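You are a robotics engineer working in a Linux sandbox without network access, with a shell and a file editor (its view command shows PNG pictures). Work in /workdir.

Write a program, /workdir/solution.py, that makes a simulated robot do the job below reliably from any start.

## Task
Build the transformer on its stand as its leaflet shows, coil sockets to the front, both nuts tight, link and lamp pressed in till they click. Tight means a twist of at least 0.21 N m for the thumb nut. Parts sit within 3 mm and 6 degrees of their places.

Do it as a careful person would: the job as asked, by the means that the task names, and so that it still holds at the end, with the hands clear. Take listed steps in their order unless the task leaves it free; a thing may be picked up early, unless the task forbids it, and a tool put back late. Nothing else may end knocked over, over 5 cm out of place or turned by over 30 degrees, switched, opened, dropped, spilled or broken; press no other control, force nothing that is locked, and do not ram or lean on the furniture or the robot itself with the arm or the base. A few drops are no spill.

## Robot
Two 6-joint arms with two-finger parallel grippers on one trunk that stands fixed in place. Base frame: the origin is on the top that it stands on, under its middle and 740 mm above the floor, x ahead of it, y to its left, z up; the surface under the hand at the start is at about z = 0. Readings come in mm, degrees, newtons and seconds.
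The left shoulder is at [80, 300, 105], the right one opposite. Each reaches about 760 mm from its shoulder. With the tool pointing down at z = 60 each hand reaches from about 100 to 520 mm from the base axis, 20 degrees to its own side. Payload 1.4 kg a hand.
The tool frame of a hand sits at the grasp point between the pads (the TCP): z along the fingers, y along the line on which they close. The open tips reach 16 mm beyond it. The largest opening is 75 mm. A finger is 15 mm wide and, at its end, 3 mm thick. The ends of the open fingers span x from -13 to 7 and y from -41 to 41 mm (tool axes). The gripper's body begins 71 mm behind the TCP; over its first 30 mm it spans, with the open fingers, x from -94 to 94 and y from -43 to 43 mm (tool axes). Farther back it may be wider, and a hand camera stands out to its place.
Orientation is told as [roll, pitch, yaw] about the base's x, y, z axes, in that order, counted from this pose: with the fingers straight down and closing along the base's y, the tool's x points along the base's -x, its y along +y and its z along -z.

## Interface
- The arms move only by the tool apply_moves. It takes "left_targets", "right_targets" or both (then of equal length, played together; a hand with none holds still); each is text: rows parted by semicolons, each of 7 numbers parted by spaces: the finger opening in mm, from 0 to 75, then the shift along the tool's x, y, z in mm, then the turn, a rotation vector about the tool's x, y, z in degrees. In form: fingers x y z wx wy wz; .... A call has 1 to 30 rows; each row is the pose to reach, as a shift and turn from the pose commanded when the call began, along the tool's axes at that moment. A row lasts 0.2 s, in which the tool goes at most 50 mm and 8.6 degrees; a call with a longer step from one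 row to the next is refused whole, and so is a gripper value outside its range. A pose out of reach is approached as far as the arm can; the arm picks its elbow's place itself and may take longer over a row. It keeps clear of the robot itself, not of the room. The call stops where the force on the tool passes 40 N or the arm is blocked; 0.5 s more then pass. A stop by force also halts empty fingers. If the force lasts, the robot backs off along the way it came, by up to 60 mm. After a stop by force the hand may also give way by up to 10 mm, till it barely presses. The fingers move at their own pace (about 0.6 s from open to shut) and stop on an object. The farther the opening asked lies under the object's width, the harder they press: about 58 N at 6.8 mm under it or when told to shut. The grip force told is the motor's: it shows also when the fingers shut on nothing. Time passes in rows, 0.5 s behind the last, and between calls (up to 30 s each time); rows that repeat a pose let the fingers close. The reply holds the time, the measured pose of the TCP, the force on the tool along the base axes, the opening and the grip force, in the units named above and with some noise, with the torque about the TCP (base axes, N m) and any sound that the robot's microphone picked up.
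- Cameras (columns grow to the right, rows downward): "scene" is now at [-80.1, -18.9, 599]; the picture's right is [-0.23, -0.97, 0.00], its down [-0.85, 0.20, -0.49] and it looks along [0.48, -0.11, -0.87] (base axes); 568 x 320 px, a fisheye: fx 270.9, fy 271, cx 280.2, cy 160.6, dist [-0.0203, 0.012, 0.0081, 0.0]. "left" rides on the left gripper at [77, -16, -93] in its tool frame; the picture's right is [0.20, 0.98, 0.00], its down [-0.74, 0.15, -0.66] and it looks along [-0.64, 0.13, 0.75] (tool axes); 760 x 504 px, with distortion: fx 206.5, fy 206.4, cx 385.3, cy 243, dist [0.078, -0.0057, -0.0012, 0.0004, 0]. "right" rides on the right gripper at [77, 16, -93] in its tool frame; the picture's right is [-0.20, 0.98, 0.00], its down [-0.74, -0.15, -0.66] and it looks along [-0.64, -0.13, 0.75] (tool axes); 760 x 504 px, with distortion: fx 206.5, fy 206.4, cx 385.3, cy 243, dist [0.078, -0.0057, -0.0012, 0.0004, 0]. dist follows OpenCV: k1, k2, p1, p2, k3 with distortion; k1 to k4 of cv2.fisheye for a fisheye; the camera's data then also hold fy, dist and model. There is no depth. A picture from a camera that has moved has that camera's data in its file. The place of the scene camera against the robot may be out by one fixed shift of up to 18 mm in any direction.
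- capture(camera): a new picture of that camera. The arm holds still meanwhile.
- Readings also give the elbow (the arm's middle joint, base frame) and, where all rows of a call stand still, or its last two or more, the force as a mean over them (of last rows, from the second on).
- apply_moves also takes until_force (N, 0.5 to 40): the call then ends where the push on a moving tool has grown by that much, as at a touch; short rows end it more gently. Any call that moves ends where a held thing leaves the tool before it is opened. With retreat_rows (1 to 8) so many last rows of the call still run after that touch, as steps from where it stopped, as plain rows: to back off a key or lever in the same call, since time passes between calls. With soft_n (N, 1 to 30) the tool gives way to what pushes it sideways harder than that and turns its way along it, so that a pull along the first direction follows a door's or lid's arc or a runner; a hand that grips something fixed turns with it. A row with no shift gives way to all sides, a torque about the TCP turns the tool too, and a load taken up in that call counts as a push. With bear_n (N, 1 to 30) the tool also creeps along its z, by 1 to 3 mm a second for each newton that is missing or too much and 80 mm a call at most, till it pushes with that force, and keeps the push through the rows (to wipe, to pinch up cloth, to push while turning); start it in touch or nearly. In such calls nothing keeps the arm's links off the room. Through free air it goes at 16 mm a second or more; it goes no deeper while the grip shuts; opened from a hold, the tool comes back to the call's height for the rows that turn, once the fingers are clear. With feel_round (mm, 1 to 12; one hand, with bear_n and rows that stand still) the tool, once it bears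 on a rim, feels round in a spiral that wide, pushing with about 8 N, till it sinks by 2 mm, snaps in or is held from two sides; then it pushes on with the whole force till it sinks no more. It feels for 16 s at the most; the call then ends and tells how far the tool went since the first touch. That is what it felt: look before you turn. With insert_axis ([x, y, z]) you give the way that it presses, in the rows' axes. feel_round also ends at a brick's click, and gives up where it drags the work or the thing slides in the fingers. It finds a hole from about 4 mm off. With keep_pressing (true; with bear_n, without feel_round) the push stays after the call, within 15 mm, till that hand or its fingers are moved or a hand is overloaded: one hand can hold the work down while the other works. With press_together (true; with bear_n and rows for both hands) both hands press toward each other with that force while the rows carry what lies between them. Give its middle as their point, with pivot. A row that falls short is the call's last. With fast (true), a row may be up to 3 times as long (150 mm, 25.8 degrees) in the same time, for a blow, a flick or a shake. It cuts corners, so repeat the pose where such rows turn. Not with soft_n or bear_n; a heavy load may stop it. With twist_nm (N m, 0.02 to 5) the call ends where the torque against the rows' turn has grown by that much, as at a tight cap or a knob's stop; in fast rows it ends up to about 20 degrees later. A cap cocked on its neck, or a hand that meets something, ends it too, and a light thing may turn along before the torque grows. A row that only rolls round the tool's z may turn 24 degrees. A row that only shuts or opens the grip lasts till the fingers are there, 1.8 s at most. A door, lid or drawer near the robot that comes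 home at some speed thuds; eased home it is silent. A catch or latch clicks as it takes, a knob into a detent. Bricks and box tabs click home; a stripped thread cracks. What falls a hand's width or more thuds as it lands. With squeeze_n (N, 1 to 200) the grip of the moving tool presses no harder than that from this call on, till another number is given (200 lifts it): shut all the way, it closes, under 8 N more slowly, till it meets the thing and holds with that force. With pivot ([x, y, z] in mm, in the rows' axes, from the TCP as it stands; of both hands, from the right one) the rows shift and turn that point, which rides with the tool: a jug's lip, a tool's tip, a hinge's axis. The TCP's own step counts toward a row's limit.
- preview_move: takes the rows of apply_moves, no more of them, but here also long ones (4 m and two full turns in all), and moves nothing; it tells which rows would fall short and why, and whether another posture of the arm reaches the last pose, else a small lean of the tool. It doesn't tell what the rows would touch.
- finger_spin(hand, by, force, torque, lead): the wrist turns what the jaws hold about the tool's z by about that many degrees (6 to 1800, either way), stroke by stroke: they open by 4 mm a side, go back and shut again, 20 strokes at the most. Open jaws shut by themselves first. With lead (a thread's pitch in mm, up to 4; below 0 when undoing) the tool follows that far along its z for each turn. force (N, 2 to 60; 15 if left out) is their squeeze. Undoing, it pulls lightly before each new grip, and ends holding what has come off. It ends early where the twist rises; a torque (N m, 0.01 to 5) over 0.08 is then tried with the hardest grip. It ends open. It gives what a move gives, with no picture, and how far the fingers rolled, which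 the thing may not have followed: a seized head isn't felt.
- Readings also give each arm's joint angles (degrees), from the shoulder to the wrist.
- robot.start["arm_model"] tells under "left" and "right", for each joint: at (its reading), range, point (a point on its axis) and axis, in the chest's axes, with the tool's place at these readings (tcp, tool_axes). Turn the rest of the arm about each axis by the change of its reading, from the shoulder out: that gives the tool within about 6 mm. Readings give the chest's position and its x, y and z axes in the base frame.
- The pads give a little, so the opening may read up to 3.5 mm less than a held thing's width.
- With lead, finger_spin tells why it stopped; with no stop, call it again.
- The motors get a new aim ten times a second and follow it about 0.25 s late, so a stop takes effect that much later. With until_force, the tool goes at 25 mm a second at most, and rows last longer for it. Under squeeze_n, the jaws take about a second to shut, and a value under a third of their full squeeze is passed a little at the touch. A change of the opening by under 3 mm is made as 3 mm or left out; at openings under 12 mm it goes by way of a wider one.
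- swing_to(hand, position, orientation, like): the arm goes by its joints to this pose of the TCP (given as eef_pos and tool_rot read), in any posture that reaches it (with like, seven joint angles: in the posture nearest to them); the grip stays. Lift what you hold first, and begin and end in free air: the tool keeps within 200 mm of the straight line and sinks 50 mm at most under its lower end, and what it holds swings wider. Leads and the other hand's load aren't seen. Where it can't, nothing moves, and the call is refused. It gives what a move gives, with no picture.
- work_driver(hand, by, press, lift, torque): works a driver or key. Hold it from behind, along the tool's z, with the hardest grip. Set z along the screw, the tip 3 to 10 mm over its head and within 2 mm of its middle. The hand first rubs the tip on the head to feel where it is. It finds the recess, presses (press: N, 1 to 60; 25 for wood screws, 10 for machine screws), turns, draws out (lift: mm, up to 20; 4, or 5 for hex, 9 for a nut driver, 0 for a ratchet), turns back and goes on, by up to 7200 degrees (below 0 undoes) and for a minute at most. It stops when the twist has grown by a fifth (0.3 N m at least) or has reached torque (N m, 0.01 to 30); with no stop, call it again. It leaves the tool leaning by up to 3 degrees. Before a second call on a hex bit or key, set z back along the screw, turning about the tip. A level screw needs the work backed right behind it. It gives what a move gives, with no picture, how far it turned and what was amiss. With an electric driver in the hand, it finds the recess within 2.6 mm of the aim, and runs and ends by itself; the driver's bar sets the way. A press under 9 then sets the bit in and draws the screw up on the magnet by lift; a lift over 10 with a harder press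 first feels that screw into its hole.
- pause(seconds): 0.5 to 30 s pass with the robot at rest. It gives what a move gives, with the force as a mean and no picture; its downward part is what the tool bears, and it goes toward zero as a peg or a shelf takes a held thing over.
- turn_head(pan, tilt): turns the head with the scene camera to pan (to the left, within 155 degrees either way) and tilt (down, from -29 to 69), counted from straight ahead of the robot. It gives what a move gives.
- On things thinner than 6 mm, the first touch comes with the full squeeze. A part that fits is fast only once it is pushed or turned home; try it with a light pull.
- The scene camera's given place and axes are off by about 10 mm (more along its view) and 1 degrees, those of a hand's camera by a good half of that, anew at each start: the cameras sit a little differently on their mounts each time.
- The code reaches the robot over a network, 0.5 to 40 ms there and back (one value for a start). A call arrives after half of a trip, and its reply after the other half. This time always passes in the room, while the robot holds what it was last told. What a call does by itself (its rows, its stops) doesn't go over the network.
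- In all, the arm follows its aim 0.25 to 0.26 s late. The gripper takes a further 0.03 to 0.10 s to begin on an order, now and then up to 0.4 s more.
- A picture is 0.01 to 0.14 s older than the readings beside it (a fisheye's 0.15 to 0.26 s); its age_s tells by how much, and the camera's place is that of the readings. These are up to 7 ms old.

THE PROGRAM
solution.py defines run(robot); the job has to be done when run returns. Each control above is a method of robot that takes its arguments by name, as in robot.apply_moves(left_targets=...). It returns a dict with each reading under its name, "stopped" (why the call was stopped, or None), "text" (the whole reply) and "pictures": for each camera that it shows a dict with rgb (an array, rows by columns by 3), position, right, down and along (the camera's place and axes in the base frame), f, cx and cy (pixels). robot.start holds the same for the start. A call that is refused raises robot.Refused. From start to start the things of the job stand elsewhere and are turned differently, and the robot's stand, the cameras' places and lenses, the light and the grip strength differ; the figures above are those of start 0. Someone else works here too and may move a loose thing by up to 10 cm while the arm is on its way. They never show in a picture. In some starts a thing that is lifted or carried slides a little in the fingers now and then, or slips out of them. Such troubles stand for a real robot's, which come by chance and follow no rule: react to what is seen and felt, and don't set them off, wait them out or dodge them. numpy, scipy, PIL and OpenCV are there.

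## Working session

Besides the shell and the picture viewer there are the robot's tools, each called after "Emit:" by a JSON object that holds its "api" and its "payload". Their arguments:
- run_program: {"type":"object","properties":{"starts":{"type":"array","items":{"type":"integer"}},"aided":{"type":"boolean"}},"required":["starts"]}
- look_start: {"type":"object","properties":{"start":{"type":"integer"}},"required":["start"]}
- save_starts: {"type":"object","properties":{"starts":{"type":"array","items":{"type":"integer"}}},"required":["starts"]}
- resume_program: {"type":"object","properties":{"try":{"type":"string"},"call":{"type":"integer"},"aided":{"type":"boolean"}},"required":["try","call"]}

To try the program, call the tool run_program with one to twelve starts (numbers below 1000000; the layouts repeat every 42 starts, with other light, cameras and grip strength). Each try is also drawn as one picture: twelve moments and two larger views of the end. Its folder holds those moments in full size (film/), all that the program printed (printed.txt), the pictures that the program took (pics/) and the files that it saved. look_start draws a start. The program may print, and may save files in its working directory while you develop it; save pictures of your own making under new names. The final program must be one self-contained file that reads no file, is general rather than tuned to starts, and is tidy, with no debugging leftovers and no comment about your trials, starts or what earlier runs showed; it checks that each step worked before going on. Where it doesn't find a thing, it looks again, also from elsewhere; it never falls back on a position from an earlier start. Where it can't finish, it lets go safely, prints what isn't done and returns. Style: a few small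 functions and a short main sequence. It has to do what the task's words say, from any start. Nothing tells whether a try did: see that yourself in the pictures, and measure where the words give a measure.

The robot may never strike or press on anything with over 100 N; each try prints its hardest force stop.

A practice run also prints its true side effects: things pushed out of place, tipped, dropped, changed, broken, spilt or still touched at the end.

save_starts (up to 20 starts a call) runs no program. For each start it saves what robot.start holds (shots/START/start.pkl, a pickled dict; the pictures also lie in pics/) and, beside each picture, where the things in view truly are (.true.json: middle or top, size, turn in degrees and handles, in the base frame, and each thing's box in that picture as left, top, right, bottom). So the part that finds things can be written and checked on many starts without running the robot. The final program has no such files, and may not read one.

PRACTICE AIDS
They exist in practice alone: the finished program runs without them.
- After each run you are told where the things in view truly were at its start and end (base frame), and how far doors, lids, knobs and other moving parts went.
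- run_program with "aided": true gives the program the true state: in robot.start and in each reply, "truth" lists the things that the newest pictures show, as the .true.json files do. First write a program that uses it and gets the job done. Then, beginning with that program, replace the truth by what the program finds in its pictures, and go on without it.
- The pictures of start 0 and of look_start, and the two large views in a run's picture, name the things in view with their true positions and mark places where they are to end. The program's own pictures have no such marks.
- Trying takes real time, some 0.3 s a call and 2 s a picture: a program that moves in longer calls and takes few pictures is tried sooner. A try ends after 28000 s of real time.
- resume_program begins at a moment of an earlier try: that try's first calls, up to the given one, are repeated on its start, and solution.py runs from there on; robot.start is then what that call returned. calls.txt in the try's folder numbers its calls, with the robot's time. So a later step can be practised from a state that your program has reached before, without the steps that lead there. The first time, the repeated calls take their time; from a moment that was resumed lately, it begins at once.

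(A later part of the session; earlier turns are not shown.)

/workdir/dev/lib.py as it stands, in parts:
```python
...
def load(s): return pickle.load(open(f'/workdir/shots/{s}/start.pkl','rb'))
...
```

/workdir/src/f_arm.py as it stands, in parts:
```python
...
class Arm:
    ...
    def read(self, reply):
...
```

```bash
cd /workdir; cat src/j_skills.py src/k_nuts.py src/m_main.py
```

```text
# ---------------------------------------------------------------- picking and placing

def pick(cell, thing, direct):
    """Take a thing up, finding it anew if it was lost. Returns the arm that holds it."""
    if thing.pose is None:
        cell.find_again(thing)
    way = plan(cell, thing, cell.terrain(thing), direct)
    if not np.isfinite(way.cost):
        thing.pose = None
        raise Failed(f"no grip on the {thing.name} is within reach")
    arm, tool = way.arm, way.grip @ way.lean
    arm.plan, arm.opening, thing.pose = way, way.hold.opening, way.pose
    cell.travel(arm, above(thing.pose @ tool, LIFT))
    cell.check(arm, thing, 3)
    arm.settle(above(thing.pose @ tool, 24), 2)
    cell.check(arm, thing, 1.5)
    arm.settle(above(thing.pose @ tool, 1.5))
    arm.settle(thing.pose @ tool, .8)
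    arm.grip = inv(thing.pose) @ arm.tool() @ inv(way.lean)
    arm.fingers(0)
    note("width", arm.width)
    if not arm.holds():
        raise Failed(f"the fingers missed the {thing.name}")
    arm.held, thing.pose = thing, None
    arm.load, arm.lever = 9.81 * thing.mass, apply(inv(arm.grip), thing.shape.middle[None])[0]
    arm.rise(max(LIFT, thing.entry + 6))
    cell.look(arm)
    return arm


def line_up(cell, arm, height):
    """Bring the held thing to that height over its place, as the camera sees it."""
    thing = arm.held
    for k in range(4):
        view = cell.look(arm)
        if thing.mate is not cell.stand and cell.track(view, thing.mate, .5):
            thing.mate.pose = levelled(thing.mate)
        goal, ends = above(thing.target(), height) @ arm.grip, apply(inv(arm.grip), box([0], pm(thing.span), [0]))
        miss = apply(arm.tool(), ends) - apply(goal, ends)
        note("miss", miss.ravel())
        if k and norm(miss * [1, 1, .5], axis=1).max() < .5:
            return
        arm.settle(goal, .4 if k else 1.5, ends)
        if k and norm(miss, axis=1).max() < 3:
            return


def levelled(thing):
    """A seated thing's pose without the errors in height and tilt, which its support rules out."""
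    return thing.target() @ twist(untwist(inv(thing.target()) @ thing.pose) * [1, 1, 0, 0, 0, 1])


def lower(arm, goal, rest=0., widest=5):
    """Go down till rest mm over the goal, circling with a light push wherever it sticks. Returns whether it got there."""
    radius = 0
    aim = left = arm.tool()[Z, 3] - goal[Z, 3]
    while True:
        left = min(left, arm.tool()[Z, 3] - goal[Z, 3])
        note("lower", round(aim, 1), radius, (arm.tool() - goal)[:3, 3])
        if left < rest + 2.2 and aim < rest - 1:
            return True
        if left - aim < 3.5:
            aim = max(aim - 6, left - 6.5, rest - 2)
            arm.go(arm.line(above(goal, aim), 3), free=False)
        elif radius < widest:
            radius, aim = radius + 1, left - 3 - radius / 2
            arm.go(arm.joints(pose(ring(0, 0, radius + .5, aim, 8)) @ goal), free=False)
        else:
            return False


def let_go(arm):
    arm.aim, arm.way = arm.q, np.zeros(6)
    arm.bear(0.)
    arm.held.pose, arm.held = arm.tool() @ inv(arm.grip), None
    arm.fingers(arm.plan.hold.opening)


def put_down(cell, arm):
    """Put the held thing on a free spot, if possible on one from which it is easy to take to its place."""
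    thing, terrain = arm.held, cell.terrain()
    spots = free_spots(cell, thing, 400)
    cost = effort(arm, arm.plan.hold, lifted(above(spots, 2.5)), arm.grip[None], terrain)[:, 0]
    if not np.isfinite(cost).any():
        raise Failed(f"there is no room to put the {thing.name} down")
    spot = spots[(cost + np.minimum(onward(cell, thing, spots), 500)).argmin()]
    cell.travel(arm, above(spot, LIFT) @ arm.grip)
    cell.look(arm)
    arm.settle(above(spot, 8) @ arm.grip, 2)
    lower(arm, spot @ arm.grip, widest=0)
    let_go(arm)
    arm.rise(28)
    cell.check(arm, thing, 3)


def suits(cell, arm):
    """Whether the grip, as it has turned out, lets the held thing go to its place."""
    cost = effort(arm, arm.plan.hold, above(arrival(arm.held), 1), arm.grip[None], cell.terrain())[:, 0]
    note("suits", cost.min())
    arm.grip = arm.held.turns[cost.argmin()] @ arm.grip
    return np.isfinite(cost.min())


def insert(cell, arm, rest=0.):
    """Carry the held thing to its place and lower it till rest mm over it."""
    thing = arm.held
    cell.travel(arm, above(thing.target(), thing.entry + STANDOFF) @ arm.grip)
    for attempt in range(5):
        line_up(cell, arm, thing.entry + 3)
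        goal = thing.target() @ arm.grip
        if lower(arm, goal, rest) and (thing.entry or attempt > 2 or norm((arm.tool() - goal)[:2, 3]) < .9):
            note("inserted", thing.name, attempt)
            return
        arm.go(arm.line(above(goal, thing.entry + 5)))
    arm.plan = arm.plan._replace(direct=False)
    raise Failed(f"the {thing.name} does not go into its place")


def leave_seated(cell, arm, play):
    """Let go, back off and see that the thing sits within play of its place."""
    thing = arm.held
    let_go(arm)
    thing.pose = levelled(thing)
    arm.rise(28)
    cell.check(arm, thing, 2.5)
    off = untwist(inv(thing.target()) @ thing.pose)
    note("seated", thing.name, off)
    if norm(off[:2]) > play or abs(off[Z]) > play + 1 or norm(off[3:]) > 3.5:
        raise Failed(f"the {thing.name} does not sit right")
    thing.pose, thing.seated = levelled(thing), True


def set_in(cell, arm):
    """Parts that are guided into their places can't be far out; one that is only laid on has to be seen to be close."""
    insert(cell, arm)
    leave_seated(cell, arm, 2 if arm.held.entry else 1.4)


def plug_in(cell, arm):
    """Set the pins into their sockets, and press harder and harder till they click."""
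    plug, arm.clicked = arm.held, False
    insert(cell, arm, plug.entry - 6)
    arm.lever = apply(inv(arm.grip), np.array([[0, 0, plug.entry]]))[0]
    arm.go(arm.line(plug.target() @ arm.grip, 3), free=False)
    for force in range(6, 37, 3):
        arm.bear(-force)
        note("press", force, untwist(inv(plug.target()) @ arm.tool() @ inv(arm.grip)), arm.reply[arm.side + "_contact_force"])
        if arm.clicked:
            return leave_seated(cell, arm, 3)
    raise Failed(f"the {plug.name} does not click")


# ---------------------------------------------------------------- the nuts

PITCH, THREAD = 1.25, 8.
FACET, ACROSS_FACETS = 45, 27.5
SNUG, TIGHT = .12, .45


def nut_height(cell, nut):
    """Look how high the nut is on its post."""
    view = cell.look(nut.arm)
    fit = align(view, [(NUT, EYE)], nut.pose, spread(.2, .2, 2, .1, .1, .1), cell.known(nut))
    note("gap", round(fit.share, 2), round(fit.pose[Z, 3] - nut.target()[Z, 3], 2))
    if fit.share < .38:
        raise Failed(f"the {nut.name} is not to be seen on its post")
    return fit.pose[Z, 3]


def put_on_post(cell, arm):
    """Leave the nut on its post, where it sinks to the start of the thread."""
    nut = arm.held
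    insert(cell, arm, THREAD)
    let_go(arm)
    nut.arm, nut.grip, nut.idle, nut.angle = arm, above(arm.grip, 1), .09, 0.
    nut.pose = above(nut.target(), THREAD)
    arm.settle(nut.pose @ nut.grip)
    nut.bottom, nut.seated = nut_height(cell, nut) - THREAD, True


def reach_nut(cell, nut):
    arm, tool = nut.arm, nut.pose @ nut.grip
    if max(apart(arm.tool(), tool)) > 4:
        arm.opening = nut.holds[0].opening
        cell.travel(arm, above(tool, 20))
        cell.look(arm)
        arm.settle(above(tool, 14), 2)
    arm.settle(tool)


def roll(nut, angle, free=True):
    """Turn the hand about the post till it is so many degrees clockwise of its grip. Returns the twist that it feels."""
    arm = nut.arm
    now = -untwist(inv(nut.pose) @ arm.fix @ arm.model.tool(arm.aim) @ inv(nut.grip))[5]
    arm.go(arm.joints(nut.pose @ turn(Z, -np.linspace(now, angle, int(abs(angle - now) / 7) + 2)[1:]) @ nut.grip), free)
    note("stroke", angle, round(arm.reply[arm.side + "_ft_torque"][Z] - nut.idle, 2), untwist(inv(nut.pose @ turn(Z, -angle)) @ arm.tool() @ inv(nut.grip)), arm.width, free)
    return arm.reply[arm.side + "_ft_torque"][Z] - nut.idle


def release(nut, turned):
    nut.pose = above(nut.pose, -PITCH * turned / 360)
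    nut.arm.fingers(nut.holds[0].opening)


def spin(nut):
    """A quick stroke with a light grip. Returns the twist at its end."""
    nut.arm.fingers(0, 25)
    felt = roll(nut, STROKE, free=False)
    release(nut, STROKE)
    roll(nut, 0)
    return felt


def run_down(cell, nut, clearance=.7):
    """Spin the nut down to just over the bar, which one nut alone would lever off the yoke."""
    fall = PITCH * STROKE / 360
    reach_nut(cell, nut)
    for _ in range(6):
        gap = nut_height(cell, nut) - nut.bottom
        nut.pose, last = above(nut.target(), gap), gap < 2.2
        for _ in range(min(12, round((gap - clearance) / fall) - (0 if last else 3))):
            if spin(nut) > .08 and last:
                break
        if last:
            return nut.arm.rise(20)
    raise Failed(f"the {nut.name} does not run down its post")


def grip_facets(nut):
    """Shut the fingers hard where the knurl is narrowest, since elsewhere they roll off it."""
    for _ in range(7):
        roll(nut, nut.angle)
        nut.arm.fingers(0)
        if nut.arm.width < ACROSS_FACETS:
            return
        release(nut, 0)
        nut.angle = (nut.angle + FACET / 7) % FACET
    nut.arm.fingers(0)


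def tighten(cell, nut, limit):
    """Turn the nut in small steps till it takes that twist. Returns the degrees that it gave."""
    step, total = 3 if limit > SNUG else 6, 0
    reach_nut(cell, nut)
    while total < 720:
        grip_facets(nut)
        for angle in np.arange(nut.angle + step, STROKE, step):
            felt = roll(nut, angle, free=False)
            if felt > limit:
                break
        release(nut, angle - nut.angle)
        total, nut.angle = total + angle - nut.angle, angle % FACET
        if felt > limit:
            nut.arm.rise(20)
            note("tight", nut.name, limit, round(total), round(felt, 2))
            return total
    raise Failed(f"the {nut.name} does not get tight")


# ---------------------------------------------------------------- the job

def recover(cell):
    """After a mishap: note what was dropped, free the fingers of whatever isn't carried, and go up."""
    for arm in cell.arms.values():
        if arm.held and not arm.holds():
            arm.held.last_seen, arm.held = arm.tool() @ inv(arm.grip), None
        arm.aim, arm.way, arm.sag, arm.load = arm.q, np.zeros(6), np.zeros(6), 9.81 * arm.held.mass if arm.held else 0.
        if not arm.held and arm.opening == 0:
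            arm.bear(0.)
            arm.fingers(min(OPEN, max(arm.width + 8, arm.plan.hold.opening)))
        if arm.tool()[Z, 3] < 150:
            arm.rise(max(30, arm.held.entry + 6 if arm.held else 0))


def persist(step, cell, *details, tries=6):
    """Carry out a step, and take it up again after each mishap."""
    for attempt in range(tries):
        try:
            if attempt:
                recover(cell)
            return step(cell, *details)
        except (Failed, cell.robot.Refused) as mishap:
            print(f"Mishap: {mishap}.")
            note("mishap", str(mishap)); checkpoint(cell, "mishap")
            reason = mishap
    raise Failed(reason)


def get_bearings(cell):
    """Find the stand, calibrate each arm that can work at it, find the parts and map the bench."""
    cell.find_stand()
    views = []
    for side, arm in list(cell.arms.items()):
        if norm((cell.stand.pose[:3, 3] - SHOULDER[side])[:2]) < 590:
            views += persist(Cell.survey, cell, arm, 7, tries=3)
        else:
            cell.park(cell.arms.pop(side), cell.terrain(floor=75))
    cell.map_ground(views)
    cell.find(cell.holder, cell.holder.rests, views, *cell.area(), 3)
    for part in cell.parts:
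        part.last_seen = cell.stand.pose
        cell.find(part, part.rests[:2 if part.shape is LINK else 1], views, *cell.area())
    cell.map_ground(views)


def carrier(cell, thing, direct):
    return next((arm for arm in cell.arms.values() if arm.held is thing), None) or pick(cell, thing, direct)


def bring_within_reach(cell, thing):
    """Move a part now if the transformer is going to be in the way of picking it up."""
    if thing.pose is not None:
        later = plan(cell, thing, cell.terrain(thing, turn_of=thing)).cost
        if later < 80 or plan(cell, thing, cell.terrain(thing), False).cost > later - 15:
            return
    put_down(cell, carrier(cell, thing, False))


def install(cell, thing):
    """Take a part to its place, by way of a free spot if it needs a new grip."""
    for _ in range(4):
        arm = carrier(cell, thing, True)
        if arm.plan.direct and suits(cell, arm):
            return {NUT: put_on_post, LINK: plug_in, LAMP: plug_in}.get(thing.shape, set_in)(cell, arm)
        put_down(cell, arm)
    raise Failed(f"no grip on the {thing.name} suits its place")


def clamp(cell, nuts):
    """Tighten the nuts in turn till neither gives any more."""
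    for nut in nuts:
        persist(tighten, cell, nut, SNUG)
    for _ in range(5):
        if max(persist(tighten, cell, nut, TIGHT) for nut in nuts) < 10:
            return
    raise Failed("the nuts keep giving")


def withdraw(cell):
    """Put down whatever is still held, and take the hands clear."""
    recover(cell)
    for arm in cell.arms.values():
        if arm.held:
            put_down(cell, arm)
    for arm in cell.arms.values():
        cell.park(arm, cell.terrain())
```

```bash
cd /workdir; cat src/z_dev.py dev/lib.py; cat dev/z2.py dev/y8.py dev/z11.py; ls runs | tail -30; df -h /workdir /tmp; free -m
```

```text
# ---- development only
import pickle, time, io, os, traceback
np.set_printoptions(precision=2, suppress=True, linewidth=170)
LOG, TEXT, LOUD = [], [], {"!"}
def note(kind, *a):
    if kind == "move":
        arm, want, cmd, options = a
        LOG.append((kind, arm.side, want, cmd, arm.q, arm.sag, arm.way, arm.tool(), options, {k: v for k, v in arm.reply.items() if k not in ("pictures", "truth")}, arm.load))
    elif kind == "text":
        extra = [l for l in a[0].split("\n") if not l.startswith(("left_", "right_", "clock", "chest", "head ", "head_", "left joints", "right joints"))]
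        if extra and CELL: note("said", extra)
    elif kind == "look":
        arm, view = a
        LOG.append((kind, arm.side, view.picture, view.pose, view.table, arm.q, arm.width, arm.model.mount(), view.located, view.fit.share, view.fit.support,
                    (arm.held.name, arm.grip) if arm.held else None, [(t.name, t.pose) for t in CELL[0].things if t.pose is not None] if CELL else []))
        TEXT.append(f"look {sum(l[0] == 'look' for l in LOG) - 1} {arm.side} {view.fit.share:.2f} {view.fit.support:.0f} fix {(arm.tool() - arm.model.tool(arm.q))[:3, 3]}")
    else:
        LOG.append((kind,) + a)
        TEXT.append(" ".join(str(x) for x in (kind,) + a))
        if kind in LOUD: print(TEXT[-1])
CELL = []
class Counted:
    def __init__(self, robot): self._r, self.n, self.start, self.Refused, self.truth = robot, 0, robot.start, robot.Refused, {}
    def __getattr__(self, name):
        f = getattr(self._r, name)
        def call(**k):
            self.n += 1
            r = f(**k); self.last = r
            return r
        return call
def checkpoint(cell, label):
    shapes = {id(v): k for k, v in globals().items() if isinstance(v, Shape)}
    class P(pickle.Pickler):
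        def persistent_id(self, o):
            if isinstance(o, type) and globals().get(o.__name__) is o and o.__module__ == Cell.__module__: return ("class", o.__name__)
            if o is cell.robot: return ("robot",)
            if isinstance(o, Plan): return ("plan", {**o._asdict(), "arm": None})
            if isinstance(o, Thing): return ("thing", o.name)
            if isinstance(o, Shape) and id(o) in shapes: return ("class", shapes[id(o)])
            if isinstance(o, View): return ("view", o.picture, o.pose, o.riders, o.table)
    state = {t.name: {k: v for k, v in t.__dict__.items() if k in ("pose", "seated", "last_seen", "arm", "grip", "idle", "angle", "bottom")} for t in cell.things}
    d = dict(cell.__dict__)
    for k in ("ground", "litter", "bare"): d[k] = cv2.imencode(".png", np.uint16(d[k] * 10))[1]
    if label == "mishap": label += str(cell.robot.n)
    with open(f"ck_{label}.pkl", "wb") as f: P(f).dump((cell.robot.n, state, d, cell.robot.start if "pictures" in cell.robot.start else None))
    TEXT.append(f"ck {label} {cell.robot.n}")
def restore(robot, path):
    stand = Thing("stand", STAND); things = {t.name: t for t in [stand, Thing("holder", HOLDER)] + parts_list(stand)}
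    class U(pickle.Unpickler):
        def persistent_load(self, p):
            if p[0] == "class": return globals()[p[1]]
            if p[0] == "plan": return Plan(**p[1])
            if p[0] == "robot": return robot
            if p[0] == "thing": return things[p[1]]
            v = View(p[1], p[2], p[3]); v.table = p[4]; return v
    robot.n, state, d, robot.start = U(open(path, "rb")).load()
    for k, v in state.items(): things[k].__dict__.update(v)
    cell = Cell.__new__(Cell); cell.__dict__.update(d)
    for a in cell.arms.values(): a.__dict__.setdefault("lever", np.zeros(3))
    for k in ("ground", "litter", "bare"): setattr(cell, k, (cv2.imdecode(d[k], -1) / 10).astype(np.float32 if k == "ground" else np.uint8))
    return cell
def truth_pose(x):
    n = x['name']; c = x.get('centre'); y = x.get('yaw', 0)
    kind = [k for k in ('core', 'coil', 'yoke', 'bar', 'nut', 'link', 'lamp', 'holder') if k in n.split()]
    if not kind: return None
    kind = kind[0]; T = pose(c) @ turn(2, y - 90)
    if kind == 'coil': return n.split()[0], pose((c[0], c[1], c[2] - 23)) @ turn(2, y + 90) @ shift(10.5, 0, 0)
    if x['tilt'] > 45: T = T @ turn(1, 90)
    T = T @ shift(0, 0, -x['size'][2] / 2)
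    if kind == 'nut': T[2, 3] -= .5
    return kind, T
def session(robot, body):
    resumed = robot.start["clock"] > 1; robot = Counted(robot)
    try:
        if resumed: CELL.append(restore(robot, open("/workdir/dev/resume.txt").read().strip()))
        body(robot, CELL[0] if resumed else None)
    except Exception:
        print(traceback.format_exc()[-260:])
    finally:
        print(" ".join(f"{l[1].split()[0]}{l[2][:3].round(1)}".replace("  ", " ") for l in LOG if l[0] == "seated"), [l[2] for l in LOG if l[0] == "inserted"], *[f"{l[3]}/{l[4]}" for l in LOG if l[0] == "tight"])
        pickle.dump(LOG, open('log.pkl', 'wb')); open("notes.txt", "w").write("\n".join(TEXT))
import glob,pickle,json,sys,time
for _f in sorted(glob.glob('/workdir/src/[a-y]_*.py')): exec(compile(open(_f).read(),_f,'exec'))
np.set_printoptions(precision=2,suppress=True,linewidth=170)
def load(s): return pickle.load(open(f'/workdir/shots/{s}/start.pkl','rb'))
def truth_pose(x):
    n=x['name']; c=x['centre']; y=x.get('yaw',0)
    kind=[k for k in('core','coil','yoke','bar','nut','link','lamp','holder') if k in n.split()]
    if not kind: return None
    kind=kind[0]; T=pose(c)@turn(2,y-90)
    if kind=='coil': return n.split()[0],pose((c[0],c[1],c[2]-23))@turn(2,y+90)@shift(10.5,0,0)
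    if x['tilt']>45: T=T@turn(1,90)
    T=T@shift(0,0,-x['size'][2]/2)
    if kind=='nut': T[2,3]-=.5
    return kind,T
def truth(s):
    out={}
    for f in sorted(glob.glob(f'/workdir/shots/{s}/pics/*.true.json')):
        for x in json.load(open(f))['things']:
            p=truth_pose(x)
            if p: out[(p[0],tuple(x['centre']))]=p
    return list(out.values())
SH=dict(core=CORE,yoke=YOKE,bar=BAR,nut=NUT,link=LINK,lamp=LAMP,holder=HOLDER,red=coil_shape('red'),blue=coil_shape('blue'),stand=STAND)
def draw(view,items,scale=1,gam=.7,flip=False):
    im=cv2.resize((255*(view.picture['rgb']/255.)**gam).astype(np.uint8),None,fx=scale,fy=scale,interpolation=cv2.INTER_CUBIC)
    for m,T in items:
        for u in view.edges(m,T,[b for b in items if b[1] is not T])[1]:
            x,y=((u+.5)*scale-.5).round().astype(int); im[y,x]=(0,255,0)
    return im[::-1,::-1].copy() if flip else im
def sheet(ims,cols,name='s'):
    ims=list(ims); h=max(i.shape[0] for i in ims); w=max(i.shape[1] for i in ims)
    ims=[np.pad(i,((0,h-i.shape[0]),(0,w-i.shape[1]),(0,0))) for i in ims]
    while len(ims)%cols: ims.append(ims[0]*0)
    cv2.imwrite(f'/workdir/pics/{name}.png',np.vstack([np.hstack(ims[i:i+cols]) for i in range(0,len(ims),cols)])[...,::-1])
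STANDS=pickle.load(open('/workdir/dev/stands.pkl','rb'))
def true_stand(s):
    p=STANDS[s%42][:2,3]; return shift(round((p[0]-335.5)/50)*50+335.5,round((p[1]+70)/50)*50-70,0)
def log_of(run): return pickle.load(open(f'/workdir/runs/{run}/log.pkl','rb'))
def view_of(l):
    hand=inv(l[7]); r=[(FINGER_SHAPE, hand @ np.diag([1, s, 1, 1]) @ shift(y=l[6] / 2)) for s in pm(1)] + [(PALM_SHAPE, hand)]
    v=View(l[2],l[3],r); v.table=l[4]; v.side=l[1]; return v
def survey_of(run):
    L=log_of(run); end=[l for l in L if l[0]=='end'][0]; V=[view_of(l) for l in L if l[0]=='look' and l[8]]
    for v,p in zip(V,end[3]): v.pose=p
    s=int(run.split('start')[1]); W=end[1]@inv(true_stand(s))
    return V,end[1],[(k,W@T) for k,T in truth(s%42)],end
def cell_of(run,label):
    g=globals(); src=open('/workdir/src/z_dev.py').read(); 
    if 'restore' not in g:
        exec(src[src.index('def restore'):src.index('def truth_pose')],g)
    class R: pass
    return restore(R,f'/workdir/runs/{run}/ck_{label}.pkl')
def note(*a): pass
exec(open('/workdir/dev/lib.py').read())
run,which,b,a=sys.argv[1],int(sys.argv[2]),int(sys.argv[3]),int(sys.argv[4])
L=log_of(run); idx=[i for i,l in enumerate(L) if l[0]=='mishap']
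i=idx[which]
for l in L[i-b:i+a]:
    if l[0]=='move': print('mv',l[1][0],'want',l[2].round(1),'cmd-q',(l[3]-l[4]).round(1),'want-q',(l[2]-l[4]).round(1),l[7][:3,3].round(1),l[9][l[1]+'_contact_force'],l[9][l[1]+'_width'])
    elif l[0]=='look': print('look',round(l[9],2))
    else: print(*[str(x)[:170] for x in l])
exec(open('/workdir/dev/lib.py').read())
import os
class R: pass
def survey(r):
    s=int(r.split('start')[1]); L=log_of(r)
    if any(l[0]=='end' for l in L):
        V,S,tr,end=survey_of(r); c=Cell.__new__(Cell); c.stand,c.holder=Thing('stand',STAND),Thing('holder',HOLDER); c.parts=PARTS; c.things=[c.stand,c.holder]+PARTS
        c.stand.pose,c.stand.seated=S,True; W=S@inv(true_stand(s))
        class A: pass
        c.arms={}
        for side in('left','right'):
            a=A(); a.model=A(); a.model.numbers=0; a.model.base=lambda n,W=W:W; c.arms[side]=a
    else:
        c=cell_of(r,'survey'); V=[]; S=c.stand.pose; W=S@inv(true_stand(s)); tr=[(k,W@T) for k,T in truth(s%42)]
        for l in L:
            if l[0]=='find': break
            if l[0]=='look' and l[8]:
                v=view_of(l); v.pose=c.arms[l[1]].model.camera(l[5]); V.append(v)
    for t in c.things[1:]: t.pose=None
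    return c,V,tr
PARTS=parts_list(Thing('stand',STAND))
if __name__=='__main__':
  for r in sys.argv[1:]:
    r=os.path.basename(r)
    try: c,V,tr=survey(r)
    except Exception as e: print(r,'skip',repr(e)[:50]); continue
    c.map_ground(V); out=[]
    for t in c.things[1:]:
        rt,T=search(V,t.shape,t.rests[:2 if t.shape is LINK else 1],c.known(),*c.area(),c.ground)
        d=[norm(apply(T,t.shape.middle[None])-apply(P,t.shape.middle[None])) for k,P in tr if k in t.name.split() and T is not None]
        out.append(f"{t.name[:4]} {rt:.2f} {'?' if not d else ' ' if min(d)<3 else f'BAD{min(d):.0f}'}")
        if rt>.15: t.pose=T
    print(r,*out,sep='|',flush=True)
exec(open('/workdir/dev/lib.py').read())
hit,free=pickle.load(open('/workdir/dev/probe2.pkl','rb')); n=len(hit); A=hit+free; grp=np.array([h[0] for h in A])
Fs=[np.array([link_frames(h[1],h[2])[k] for h in A]) for k in range(6)]; T=Fs[5]@TOOL
G=link_frames('right',np.array([-60,-10,85,78,0,0.]))[1]; U=np.where((grp==2)[:,None,None],G,Fs[1])
def seg(p,a,b):
    t=np.clip(((p-a)*(b-a)).sum(-1)/(((b-a)**2).sum(-1)+1e-9),0,1); return norm(p-a-t[...,None]*(b-a),axis=-1)
def dist(x):
    cr,r1,r2,r3,r4,wx,wr,fr,fz, py,pz,pr, sr,ur,ux, m0,m1,mr,mt, br,bx=x
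    S=np.array([(78,17,-114,cr)]+[(a,s*42,-64,r1) for a in(-80,-10) for s in(1,-1)]+[(-8,s*36,-2,r2) for s in(1,-1)]+[(-44,0,-140,r3),(-44,0,-200,r4)])
    p=np.concatenate([apply(T,S[:,:3]),apply(Fs[4],np.array([[wx,0,0]])),apply(Fs[2],np.array([[t,0,fz] for t in (245,200,150,100,50)]))],1); R=np.r_[S[:,3],wr,[fr]*5]
    u=apply(U,np.array([[ux,0,0],[ux,0,264],[0,0,0]]))
    D=np.stack([seg(p,np.array([60,-300-py,pz]),np.array([60,-300+py,pz]))-pr,seg(p,u[:,2:],u[:,2:])-sr,seg(p,u[:,:1],u[:,1:2])-ur,seg(p,np.array([m0,0,0]),np.array([m1,0,mt]))-mr,seg(p,np.array([bx,0,0]),np.array([bx,0,20]))-br],-1)-R[:,None]
    D[grp<2,10:,1:3]=99
    m=p*[1,-1,1]; v=apply(G,np.array([[ux,0,0],[ux,0,264]]))
    D=np.concatenate([D,(np.min([seg(m,np.array([60,-300-py,pz]),np.array([60,-300+py,pz]))-pr,seg(m,v[0],v[0])-sr,seg(m,v[0],v[1])-ur],0)-R+99*(grp==2)[:,None])[...,None]],-1)
    return D
x0=np.array([27,30,22,36,36,65,40,40,60, 70,22,38, 46,25,12, 0,0,15,600, 45,10.])
def res(x):
    g=dist(x).min((1,2)); return np.r_[g[:n]/3,g[n:].clip(None,0)/2,(x-x0)/30]
best=None
for k in range(6):
    s=least_squares(res,(x0 if best is None else best.x)+(k>0)*RNG.normal(0,8,len(x0)),loss='soft_l1',max_nfev=40)
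    if best is None or s.cost<best.cost: best=s
x=best.x; print(best.cost,dict(zip('cr,r1,r2,r3,r4,wx,wr,fr,fz,py,pz,pr,sr,ur,ux,m0,m1,mr,mt,br,bx'.split(','),x.round().tolist()))); D=dist(x); g=D.min((1,2))
for k in range(3): print(k,'hit',np.percentile(g[:n][grp[:n]==k],[0,5,25,50,75,90,95,100]).round(),'free',np.percentile(g[n:][grp[n:]==k],[0,2,5,25]).round())
print(np.bincount(D[:n].reshape(n,-1).argmin(1),minlength=D[0].size).reshape(-1,6).T)
for i in np.argsort(-g[:n])[:10]: print(g[i].round(),np.unravel_index(D[i].argmin(),D[i].shape),hit[i][1],hit[i][2].round(),T[i,:3,3].round())
013_start3
014_start36
015_start36
016_start36
017_start11
017_start36
017_start40
017_start5
017_start7
017_start9
018_start11
018_start36
018_start40
018_start5
018_start7
018_start9
019_start11
020_start0
020_start11
020_start15
020_start16
020_start18
020_start3
020_start36
020_start4
020_start40
020_start5
020_start7
020_start9
021_start36
Filesystem      Size  Used Avail Use% Mounted on
/dev/vda        252G  6.6G   75G   9% /
/dev/vda        252G  6.6G   75G   9% /
               total        used        free      shared  buff/cache   available
Mem:            3984         354        2961          13         901        3630
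Swap:              0           0           0
```

```bash
cd /workdir; cat dev/x7.py; cat runs/021_start36/printed.txt | head -60; cat dev/z12.py; cat dev/z13.py; cat dev/z14.py
```

```text
def run(robot):
    arms = {s: Arm(robot, s) for s in ("right", "left")}
    def goto(a, q): a.go(np.vstack([a.paced([np.array(q, float)]), q]), fade=True)
    for s, a in arms.items():
        a.rise(60)
    goto(arms["left"], [60, -10, 85, 78, 0, 0])
    out = []
    def probe(a, n, lo, hi, keep):
        k = 0
        while k < n:
            q = RNG.uniform(lo, hi); T = forward(a.side, q)
            if T[2, 2] > -.1 or not keep(T): continue
            path = np.linspace(backward(a.side, a.command), q, 25)[1:]
            text = ";".join(" ".join(f"{v:.3f}" for v in (40, *row)) for row in untwist(inv(a.command) @ forward(a.side, path)))
            try: r = robot.preview_move(**{a.side + "_targets": text})["text"]
            except robot.Refused as e: r = "refused " + str(e)
            out.append((a.side, path, r)); k += 1
    a = arms["right"]; goto(a, [20, -10, 95, 70, 0, 0])
    probe(a, 500, [-50, -75, 115, -20, -60, -116], [60, 15, 172, 86, 60, 116], lambda T: -30 < T[2, 3] < 150 and norm(T[:2, 3] - [60, -300]) < 270)
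    probe(a, 200, [50, -40, 50, 0, -60, -116], [105, 50, 160, 86, 60, 116], lambda T: -10 < T[2, 3] < 150 and T[0, 3] < 230)
    # swing_to as a resync
    for up in (0, 20):
        r = a.reply; t0 = r["clock"]
        rep = robot.swing_to(hand="right", position=list(np.array(r["right_eef_pos"]) + [0, 0, up]), orientation=list(r["right_tool_rot"]))
        print(rep["text"][:150].replace("\n", " | "), rep["clock"] - t0, np.array(rep["right_eef_pos"]) - r["right_eef_pos"], np.array(rep["right_tool_rot"]) - r["right_tool_rot"])
        a.command = above(a.measured, up); a.read(rep); a.aim = a.q; a.sag *= 0
        for q in ([0, 10, 100, 60, 10, 40], [20, -10, 95, 70, 0, 0]): goto(a, q); print(a.sag)
    goto(a, [-60, -10, 85, 78, 0, 0]); a = arms["left"]; goto(a, [-55, 0, 80, 80, 0, 0])
    probe(a, 300, [-95, 30, 25, 20, -70, -116], [-68, 80, 90, 86, 70, 116], lambda T: -10 < T[2, 3] < 170 and T[1, 3] < -130)
    pickle.dump(out, open("probe.pkl", "wb"))
clock: 21.9 | left_eef_pos: [190.2, 530.4, 251.8] | left_tool_rot: [0.6, -26.9, 60.1] | left_contact_force: [1.2, 1.4, 1.9] | left_ft_torque: [-0.04, 0.03, 0. 11.299999999999999 [-0.2 -0.1 -0.3] [0.1 0.1 0. ]
[-0.07 -0.05  0.09 -0.06 -0.07 -0.09]
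[-0.06  0.26 -0.32  0.14 -0.16 -0.16]
clock: 29.3 | left_eef_pos: [190.1, 530.4, 251.7] | left_tool_rot: [0.6, -26.8, 60.1] | left_contact_force: [1.6, 0.9, 1.2] | left_ft_torque: [-0.02, 0.03, 0. 0.6999999999999993 [-0.9 -0.9 19.8] [ 0.  -0.3 -0.1]
[-0.08 -0.15  0.2  -0.17 -0.07 -0.03]
[ 0.13 -0.08 -0.02 -0.01  0.19  0.09]
exec(open('/workdir/dev/lib.py').read())
for run in sys.argv[1:]:
    L=log_of(run); print('==',run); n=0; k=0
    for i,l in enumerate(L):
        if l[0]=='width': k=0
        if l[0]=='look': n+=1
        if l[0]=='grip':
            k+=1; name=L[i+1][11][0] if L[i+1][0]=='look' else '?'
            if norm(l[2][:3])>2 or norm(l[2][3:])>3 or l[1]<.4: print('  ',n,name,k,l[1],l[2].round(1),L[i+1][6])
exec(open('/workdir/dev/lib.py').read())
ims=[]
for r,p in (('020_start4',(146,-182)),('020_start18',(194,-166))):
    c=cell_of(r,'survey'); L=log_of(r); V=[]
    for l in L:
        if l[0]=='plan': break
        if l[0]=='look' and l[8]:
            v=view_of(l); v.pose=c.arms[l[1]].model.camera(l[5]); V.append(v)
    y=c.parts[3]; y.pose=None; p=np.array([*p,10.])
    print(r,len(V),[round(float(v.clearness(p[None],c.known())[0]),2) for v in V], c.ground.ravel()[cells_of(p)])
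    print(np.round(blobs(V,YOKE,y.rests[0],c.known(),*c.area(),c.ground)).tolist())
    near=best_views(V,p,c.known())
    for g in match(near,YOKE,y.rests[0],c.known(),p+[0,0,10],np.arange(0,360,6)):
        f=Fit(near,[(YOKE,EYE)],g,g,level_spread(g,8,10),c.known(),(8,5,3,2,2)); print(f.pose[:3,3],f.share,likeness(near,YOKE,f.pose,c.known()),rating(near,YOKE,f,c.known()))
    ims+=[draw(v,c.known(),gam=1) for v in near[:2]]
    for v in near:
        uv=v.project(apply(inv(v.pose),p[None]+[[0,0,10],[0,10,10],[10,0,10]]))[0]; print(uv[0].round(),sample(v.rgb,uv).round().tolist(),v.table.round(),{k:x.round(1).tolist() for k,x in colour_misfits(v,uv).items() if k in('iron','bench','green','side bench')})
sheet(ims,2)
exec(open('/workdir/dev/lib.py').read())
for s in (9,5,0,40):
    L=log_of(f'020_start{s}'); e=[];prev=None
    for i,l in enumerate(L):
        if l[0]=='mishap' and 'reach' in l[1]: break
        if l[0]=='move' and (l[2]!=l[3]).any() and L[i+1][0] in('look','settle','move'): e.append((abs(l[2]-l[4]).max(),i,L[i+1][0]))
    print(s,np.percentile([x[0] for x in e],[50,90,99]),[(round(a,1),b,c) for a,b,c in sorted(e)[-5:]])
```

```bash
cd /workdir; for s in 36 5 9 11 40 7 4 15 18 3 0 16; do echo "== $s"; grep -h "Mishap\|DONE\|Error\|Failed" runs/020_start$s/printed.txt | cut -c1-150 | uniq -c; done
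```

```text
== 36
      1 Mishap: the red coil is not where it was.
      4 Mishap: the right arm was stopped: out of reach.
      1     raise Failed(reason)
      1 <run_path>.Failed: the right arm was stopped: out of reach
== 5
      1 Mishap: the lamp is not where it was.
      3 Mishap: the lamp is nowhere in sight.
      1     raise Failed(reason)
      1 <run_path>.Failed: the lamp is nowhere in sight
== 9
      2 Mishap: the right arm was stopped: stopped in row 6 (right hand): the held thing left the tool; the commanded pose is now the measured one.
      1 DONE
== 11
      4 Mishap: the right arm was stopped: out of reach.
      1     raise Failed(reason)
      1 <run_path>.Failed: the right arm was stopped: out of reach
== 40
      1 Mishap: the right nut is not where it was.
      1 Mishap: the right arm was stopped: out of reach.
      1 Mishap: something is in the left hand's way.
      3 Mishap: the left arm was stopped: out of reach.
      1     raise Failed(reason)
      1 <run_path>.Failed: the left arm was stopped: out of reach
== 7
      1 Mishap: the right arm was stopped: stopped in row 8 (right hand): the held thing left the tool; the commanded pose is now the measured one.
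      2 Mishap: the right arm was stopped: out of reach.
      1 Mishap: the link does not go into its place.
      1 Mishap: the right arm was stopped: out of reach.
      1     raise Failed(reason)
      1 <run_path>.Failed: the right arm was stopped: out of reach
== 4
      1 Mishap: the left arm was stopped: stopped in row 6 (left hand): the held thing left the tool; the commanded pose is now the measured one.
      1 Mishap: the right arm was stopped: stopped in row 7 (right hand): the held thing left the tool; the commanded pose is now the measured one.
      1 Mishap: the yoke is not where it was.
      3 Mishap: the right arm was stopped: out of reach.
      4 Mishap: something is in the right hand's way.
      1     raise Failed(reason)
      1 <run_path>.Failed: something is in the right hand's way
== 15
      1 Mishap: the left arm was stopped: out of reach.
      3 Mishap: something is in the left hand's way.
      1     raise Failed(reason)
      1 <run_path>.Failed: something is in the left hand's way
== 18
      2 Mishap: the yoke is nowhere in sight.
      1 Mishap: the right arm was stopped: stopped in row 5 (right hand): the held thing left the tool; the commanded pose is now the measured one.
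      5 Mishap: the right arm was stopped: out of reach.
      1     raise Failed(reason)
      1 <run_path>.Failed: the right arm was stopped: out of reach
== 3
      1 Mishap: the right arm was stopped: stopped in row 6 (right hand): the held thing left the tool; the commanded pose is now the measured one.
      1 Mishap: something is in the left hand's way.
      1 Mishap: the left arm was stopped: stopped in row 4 (left hand): the held thing left the tool; the commanded pose is now the measured one.
      2 Mishap: the yoke does not sit right.
      4 Mishap: the right arm was stopped: out of reach.
      1 Mishap: something is in the right hand's way.
      1 Mishap: the link is not where it was.
      1 Mishap: something is in the right hand's way.
      1 Mishap: the link is not where it was.
      1     raise Failed(reason)
      1 <run_path>.Failed: the link is not where it was
== 0
      1 Mishap: the red coil does not go into its place.
      4 Mishap: something is in the right hand's way.
      1     raise Failed(reason)
      1 <run_path>.Failed: something is in the right hand's way
== 16
```

```bash
cd /workdir; for s in 36 11 40 7 4 15 18 3; do echo "== $s"; grep -h -B3 "^mishap.*out of reach" runs/020_start$s/notes.txt | grep -v "^--" | cut -c1-330 | head -8; done
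```

```text
== 36
press 9 [-1.39  1.13 -2.06  0.21  0.69  0.28] [1.1, 0.2, 10.3]
press 12 [-2.73  0.94 -3.48  0.21  0.89  0.38] [-0.9, 0.6, 10.6]
said ["right hand out of reach, approached as far as the arm can: row 2 (row 2: the arm would meet the robot's body; short by 9.0 mm and 2.0 degrees)"]
mishap the right arm was stopped: out of reach
press 9 [-1.58  1.18 -2.44 -0.05  0.65  0.24] [-1.6, -2.8, 9.5]
press 12 [-2.46  1.62 -3.39 -0.06  1.05  0.41] [-1.8, -0.5, 13.2]
said ["right hand out of reach, approached as far as the arm can: row 2 (row 2: the arm would meet the robot's body; short by 6.0 mm and 1.0 degrees)"]
mishap the right arm was stopped: out of reach
== 11
look 22 right 0.56 441 fix [-0.14 -0.06  0.18]
track red coil 0.63 171 0.96 [ 0.    0.32  0.    0.03 -0.01  0.29]
said ["right hand out of reach, approached as far as the arm can: row 1 (row 1: the arm would meet the robot's body; short by 6.0 mm and 1.0 degrees)"]
mishap the right arm was stopped: out of reach
ck mishap83 83
said ['right hand out of reach, approached as far as the arm can: row 2 (row 2: joint 4 at its end (1 is at the shoulder); short by 8.0 mm and 0.0 degrees)']
mishap the right arm was stopped: out of reach
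look 23 right 0.57 451 fix [-0.26  0.14  0.2 ]
== 40
stroke 44.14285714285714 0.44 [ 0.72  2.28  0.52  0.67 -0.38  2.63] 26.8 False
stroke 47.14285714285714 0.45 [ 0.64  2.25  0.5   0.5  -0.42  2.5 ] 26.8 False
said ["right hand out of reach, approached as far as the arm can: row 1 (row 1: the arm can't take that pose from this posture; short by 0.0 mm and 3.0 degrees)"]
mishap the right arm was stopped: out of reach
ck mishap705 705
suits 51.63566832171488
said ['left hand out of reach, approached as far as the arm can: row 3 (row 3: the arm would meet the other arm; short by 22.0 mm and 3.0 degrees)']
mishap the left arm was stopped: out of reach
== 7
inserted link 0
press 6 [-2.97  0.69 -3.07 -0.06  0.88  0.65] [-1.0, 1.2, 5.4]
said ["right hand out of reach, approached as far as the arm can: row 2 (row 2: the arm would meet the robot's body; short by 5.0 mm and 1.0 degrees)"]
mishap the right arm was stopped: out of reach
inserted link 0
press 6 [-3.85  1.36 -3.3  -0.28  1.06  0.8 ] [-3.7, 1.7, 8.1]
said ["right hand out of reach, approached as far as the arm can: row 2 (row 2: the arm would meet the robot's body; short by 4.0 mm and 1.0 degrees)"]
mishap the right arm was stopped: out of reach
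== 4
stroke 43.714285714285715 0.44 [ 0.36 -0.78 -1.27 -0.5  -0.65  3.11] 27.0 False
stroke 46.714285714285715 0.7 [ 0.38 -1.03 -1.13 -0.6  -0.99  4.22] 27.0 False
said ["right hand out of reach, approached as far as the arm can: row 1 (row 1: the arm can't take that pose from this posture; short by 0.0 mm and 4.0 degrees)"]
mishap the right arm was stopped: out of reach
stroke 27.85714285714286 -0.03 [ 1.15  2.76 -1.49  0.66 -0.24  0.21] 40.2 True
stroke 30.85714285714286 0.5 [ 1.2   4.7  -1.35  1.11 -0.61  2.4 ] 27.3 False
said ["right hand out of reach, approached as far as the arm can: row 1 (row 1: the arm can't take that pose from this posture; short by 0.0 mm and 3.0 degrees)"]
mishap the right arm was stopped: out of reach
== 15
look 52 left 0.57 324 fix [-0.39 -0.78 -0.42]
miss [ -0.45  -7.78   6.55  -0.51 -17.42 -19.5 ]
said ['left hand out of reach, approached as far as the arm can: row 5 (row 5: joint 4 at its end (1 is at the shoulder); short by 4.0 mm and 3.0 degrees)']
mishap the left arm was stopped: out of reach
== 18
stroke 12.428571428571443 0.24 [ 0.73  1.08 -1.14  0.02 -0.    1.75] 27.1 False
stroke 15.428571428571443 0.48 [ 0.92  1.21 -1.11 -0.17 -0.43  2.87] 27.1 False
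said ["right hand out of reach, approached as far as the arm can: row 1 (row 1: the arm can't take that pose from this posture; short by 0.0 mm and 3.0 degrees)"]
mishap the right arm was stopped: out of reach
press 6 [-0.88 -0.19 -1.42 -0.11  0.53  0.51] [0.3, 1.8, 7.6]
press 9 [-1.94 -0.91 -4.18 -0.37  0.91  0.54] [-0.4, 2.6, 8.1]
said ["right hand out of reach, approached as far as the arm can: row 2 (row 2: the arm would meet the robot's body; short by 7.0 mm and 2.0 degrees)"]
mishap the right arm was stopped: out of reach
== 3
stroke 12.428571428571443 0.42 [ 0.89  1.22 -0.7   0.12 -0.57  2.85] 27.2 False
stroke 15.428571428571443 0.45 [ 0.97  1.31 -0.55  0.33 -0.84  3.01] 27.2 False
said ["right hand out of reach, approached as far as the arm can: row 1 (row 1: the arm can't take that pose from this posture; short by 0.0 mm and 3.0 degrees)"]
mishap the right arm was stopped: out of reach
stroke 15.857142857142872 0.36 [ 0.63  1.34 -0.13  0.28 -0.44  2.21] 27.2 False
stroke 18.857142857142872 0.57 [ 0.61  1.33 -0.04  0.22 -0.48  2.86] 27.2 False
said ["right hand out of reach, approached as far as the arm can: row 1 (row 1: the arm can't take that pose from this posture; short by 0.0 mm and 3.0 degrees)"]
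mishap the right arm was stopped: out of reach
```

```bash
cd /workdir; export OMP_NUM_THREADS=1 OPENBLAS_NUM_THREADS=1; for f in runs/01[4-9]_*/notes.txt runs/020_*/notes.txt; do grep -B4 "^mishap.*left the tool" $f | grep -v "^said\|^--\|^ck" | cut -c1-60 | tr '\n' '|' | sed "s/mishap/\nM/g" | sed "s#^#$(echo $f | cut -d/ -f2) #" | cut -c1-260; done | grep -v "^[^ ]* M[^|]*|$"; cat > dev/z15.py <<'E'
exec(open('/workdir/dev/lib.py').read())
import collections
D=collections.defaultdict(list)
for r in sorted(glob.glob('/workdir/runs/020_*/log.pkl')):
    L=pickle.load(open(r,'rb'))
    for i,l in enumerate(L):
        if l[0]=='grip':
            n=[m for m in L[i:i+4] if m[0]=='look'][0]; D[n[11][0].split()[-1]].append(l[1])
for k,v in D.items(): print(k,len(v),np.percentile(v,[0,5,25,50,75]).round(2))
E
python dev/z15.py; python - <<'E'
import pickle,collections
S=pickle.load(open('/workdir/dev/stands.pkl','rb'))
d=collections.defaultdict(list)
for s in range(42): p=S[s][:2,3]; d[(round((p[0]-335.5)/50)*50+335.5,round((p[1]+70)/50)*50-70)].append(s)
print(dict(d))
E
```

```text
018_start5 stroke 80.0 0.18 [ 1.01 -0.18 -0.74 -0.06 -0.61  0.67] 28.4|stroke 80.0 0.2 [ 2.03  0.82  0.03  0.15 -0.71  1.88] 27.2|stroke 80.0 0.18 [-0.4  -3.03  0.18 -0.46 -0.29  1.08] 28.6|! ['stopped in row 11 (right hand): the held thing left the |
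018_start5 M the right arm was stopped: stopped in row 11 (right h|look 79 right 0.65 600 fix [ 0.46 -0.37  0.18]|gap 0.54 0.56|stroke 80.0 0.22 [-0.06 -2.97 -0.54 -0.56 -0.21  1.68] 29.0|! ['stopped in row 8 (right hand): the held thing left the t|
018_start5 M the right arm was stopped: stopped in row 8 (right ha|gap 0.57 0.6|stroke 80.0 0.25 [-0.21 -2.53 -0.27 -0.47 -0.35  2.14] 29.2|stroke 80.0 0.26 [-0.14 -2.16  0.03 -0.53 -0.42  2.52] 29.2|! ['stopped in row 9 (right hand): the held thing left the t
018_start5 M the right arm was stopped: stopped in row 9 (right ha|look 93 right 0.66 604 fix [-0.37 -0.51 -0.37]|gap 0.61 0.44|stroke 80.0 0.36 [-0.06 -4.31 -0.69 -0.92 -0.43  2.46] 29.0|! ['stopped in row 10 (right hand): the held thing left the |
018_start5 M the right arm was stopped: stopped in row 10 (right h|settle 1 [ 0.67 -0.41  0.83]|look 97 right 0.63 581 fix [-0.51 -0.24  0.06]|gap 0.57 1.25|! ['stopped in row 9 (right hand): the held thing left the t|
018_start7 settle 3 [-0.53 -0.54 -1.69]|settle 2 [0.09 0.37 0.6 ]|width 47.7|! ['stopped in row 5 (right hand): the held thing left the t|
018_start9 width 47.5|grip 0.54 [ 0.57 -0.67 -0.63 -0.23 -0.26 -0.2 ]|look 32 left 0.61 580 fix [0.32 0.8  0.24]|! ['stopped in row 11 (left hand): the held thing left the t|
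020_start18 grip 0.84 [-0.05 -0.21  0.8   0.17 -0.37  0.23]|look 86 right 0.38 175 fix [0. 0. 0.]|suits 16.034447572193713|
020_start3 settle 3 [-0.45 -0.1   0.56]|settle 2 [-0.38 -0.17 -0.14]|width 19.8|
020_start3 M the right arm was stopped: stopped in row 6 (right ha|grip 0.62 [ 2.57 -0.33  1.03 -0.11  0.54 -0.11]|look 36 left 0.56 90 fix [0.39 0.22 0.51]|suits 4.863245133658079|
020_start4 grip 0.65 [-0.41  0.36 -0.32 -0.37  0.12 -0.05]|look 36 left 0.59 37 fix [0. 0. 0.]|suits 12.323156101201858|
020_start4 M the left arm was stopped: stopped in row 6 (left hand|settle 0 [-0.57 -0.3  -1.17]|settle 0 [-0.17 -0.23  0.23]|width 47.7|
020_start7 grip 0.61 [-0.17 -0.43 -0.43  0.16  0.01  0.06]|look 50 right 0.00 0 fix [0. 0. 0.]|suits 6.156551386076583|
020_start9 settle 0 [ 0.47  0.69 -0.84]|settle 2 [ 0.57 -0.56  0.53]|width 47.5|
020_start9 M the right arm was stopped: stopped in row 6 (right ha|settle 0 [-0.33 -0.53  0.32]|settle 0 [ 0.35  0.33 -0.85]|width 27.0|
core 51 [0.49 0.5  0.6  0.68 0.76]
coil 80 [0.21 0.22 0.57 0.6  0.63]
yoke 88 [0.26 0.4  0.52 0.57 0.63]
bar 28 [0.63 0.64 0.69 0.73 0.83]
nut 59 [0.47 0.51 0.56 0.57 0.61]
link 53 [0.26 0.49 0.57 0.61 0.64]
lamp 26 [0.47 0.53 0.57 0.63 0.68]
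{(335.5, -70): [0, 2, 3, 4, 5, 8, 9, 13, 15, 16, 17, 20, 21, 22, 23, 24, 25, 27, 28, 31, 32, 33, 34, 35, 37, 38, 39, 41], (335.5, -270): [1, 6, 7, 10, 36], (285.5, -120): [11], (335.5, -120): [12, 29, 30], (335.5, -170): [14, 18, 19, 26, 40]}
```

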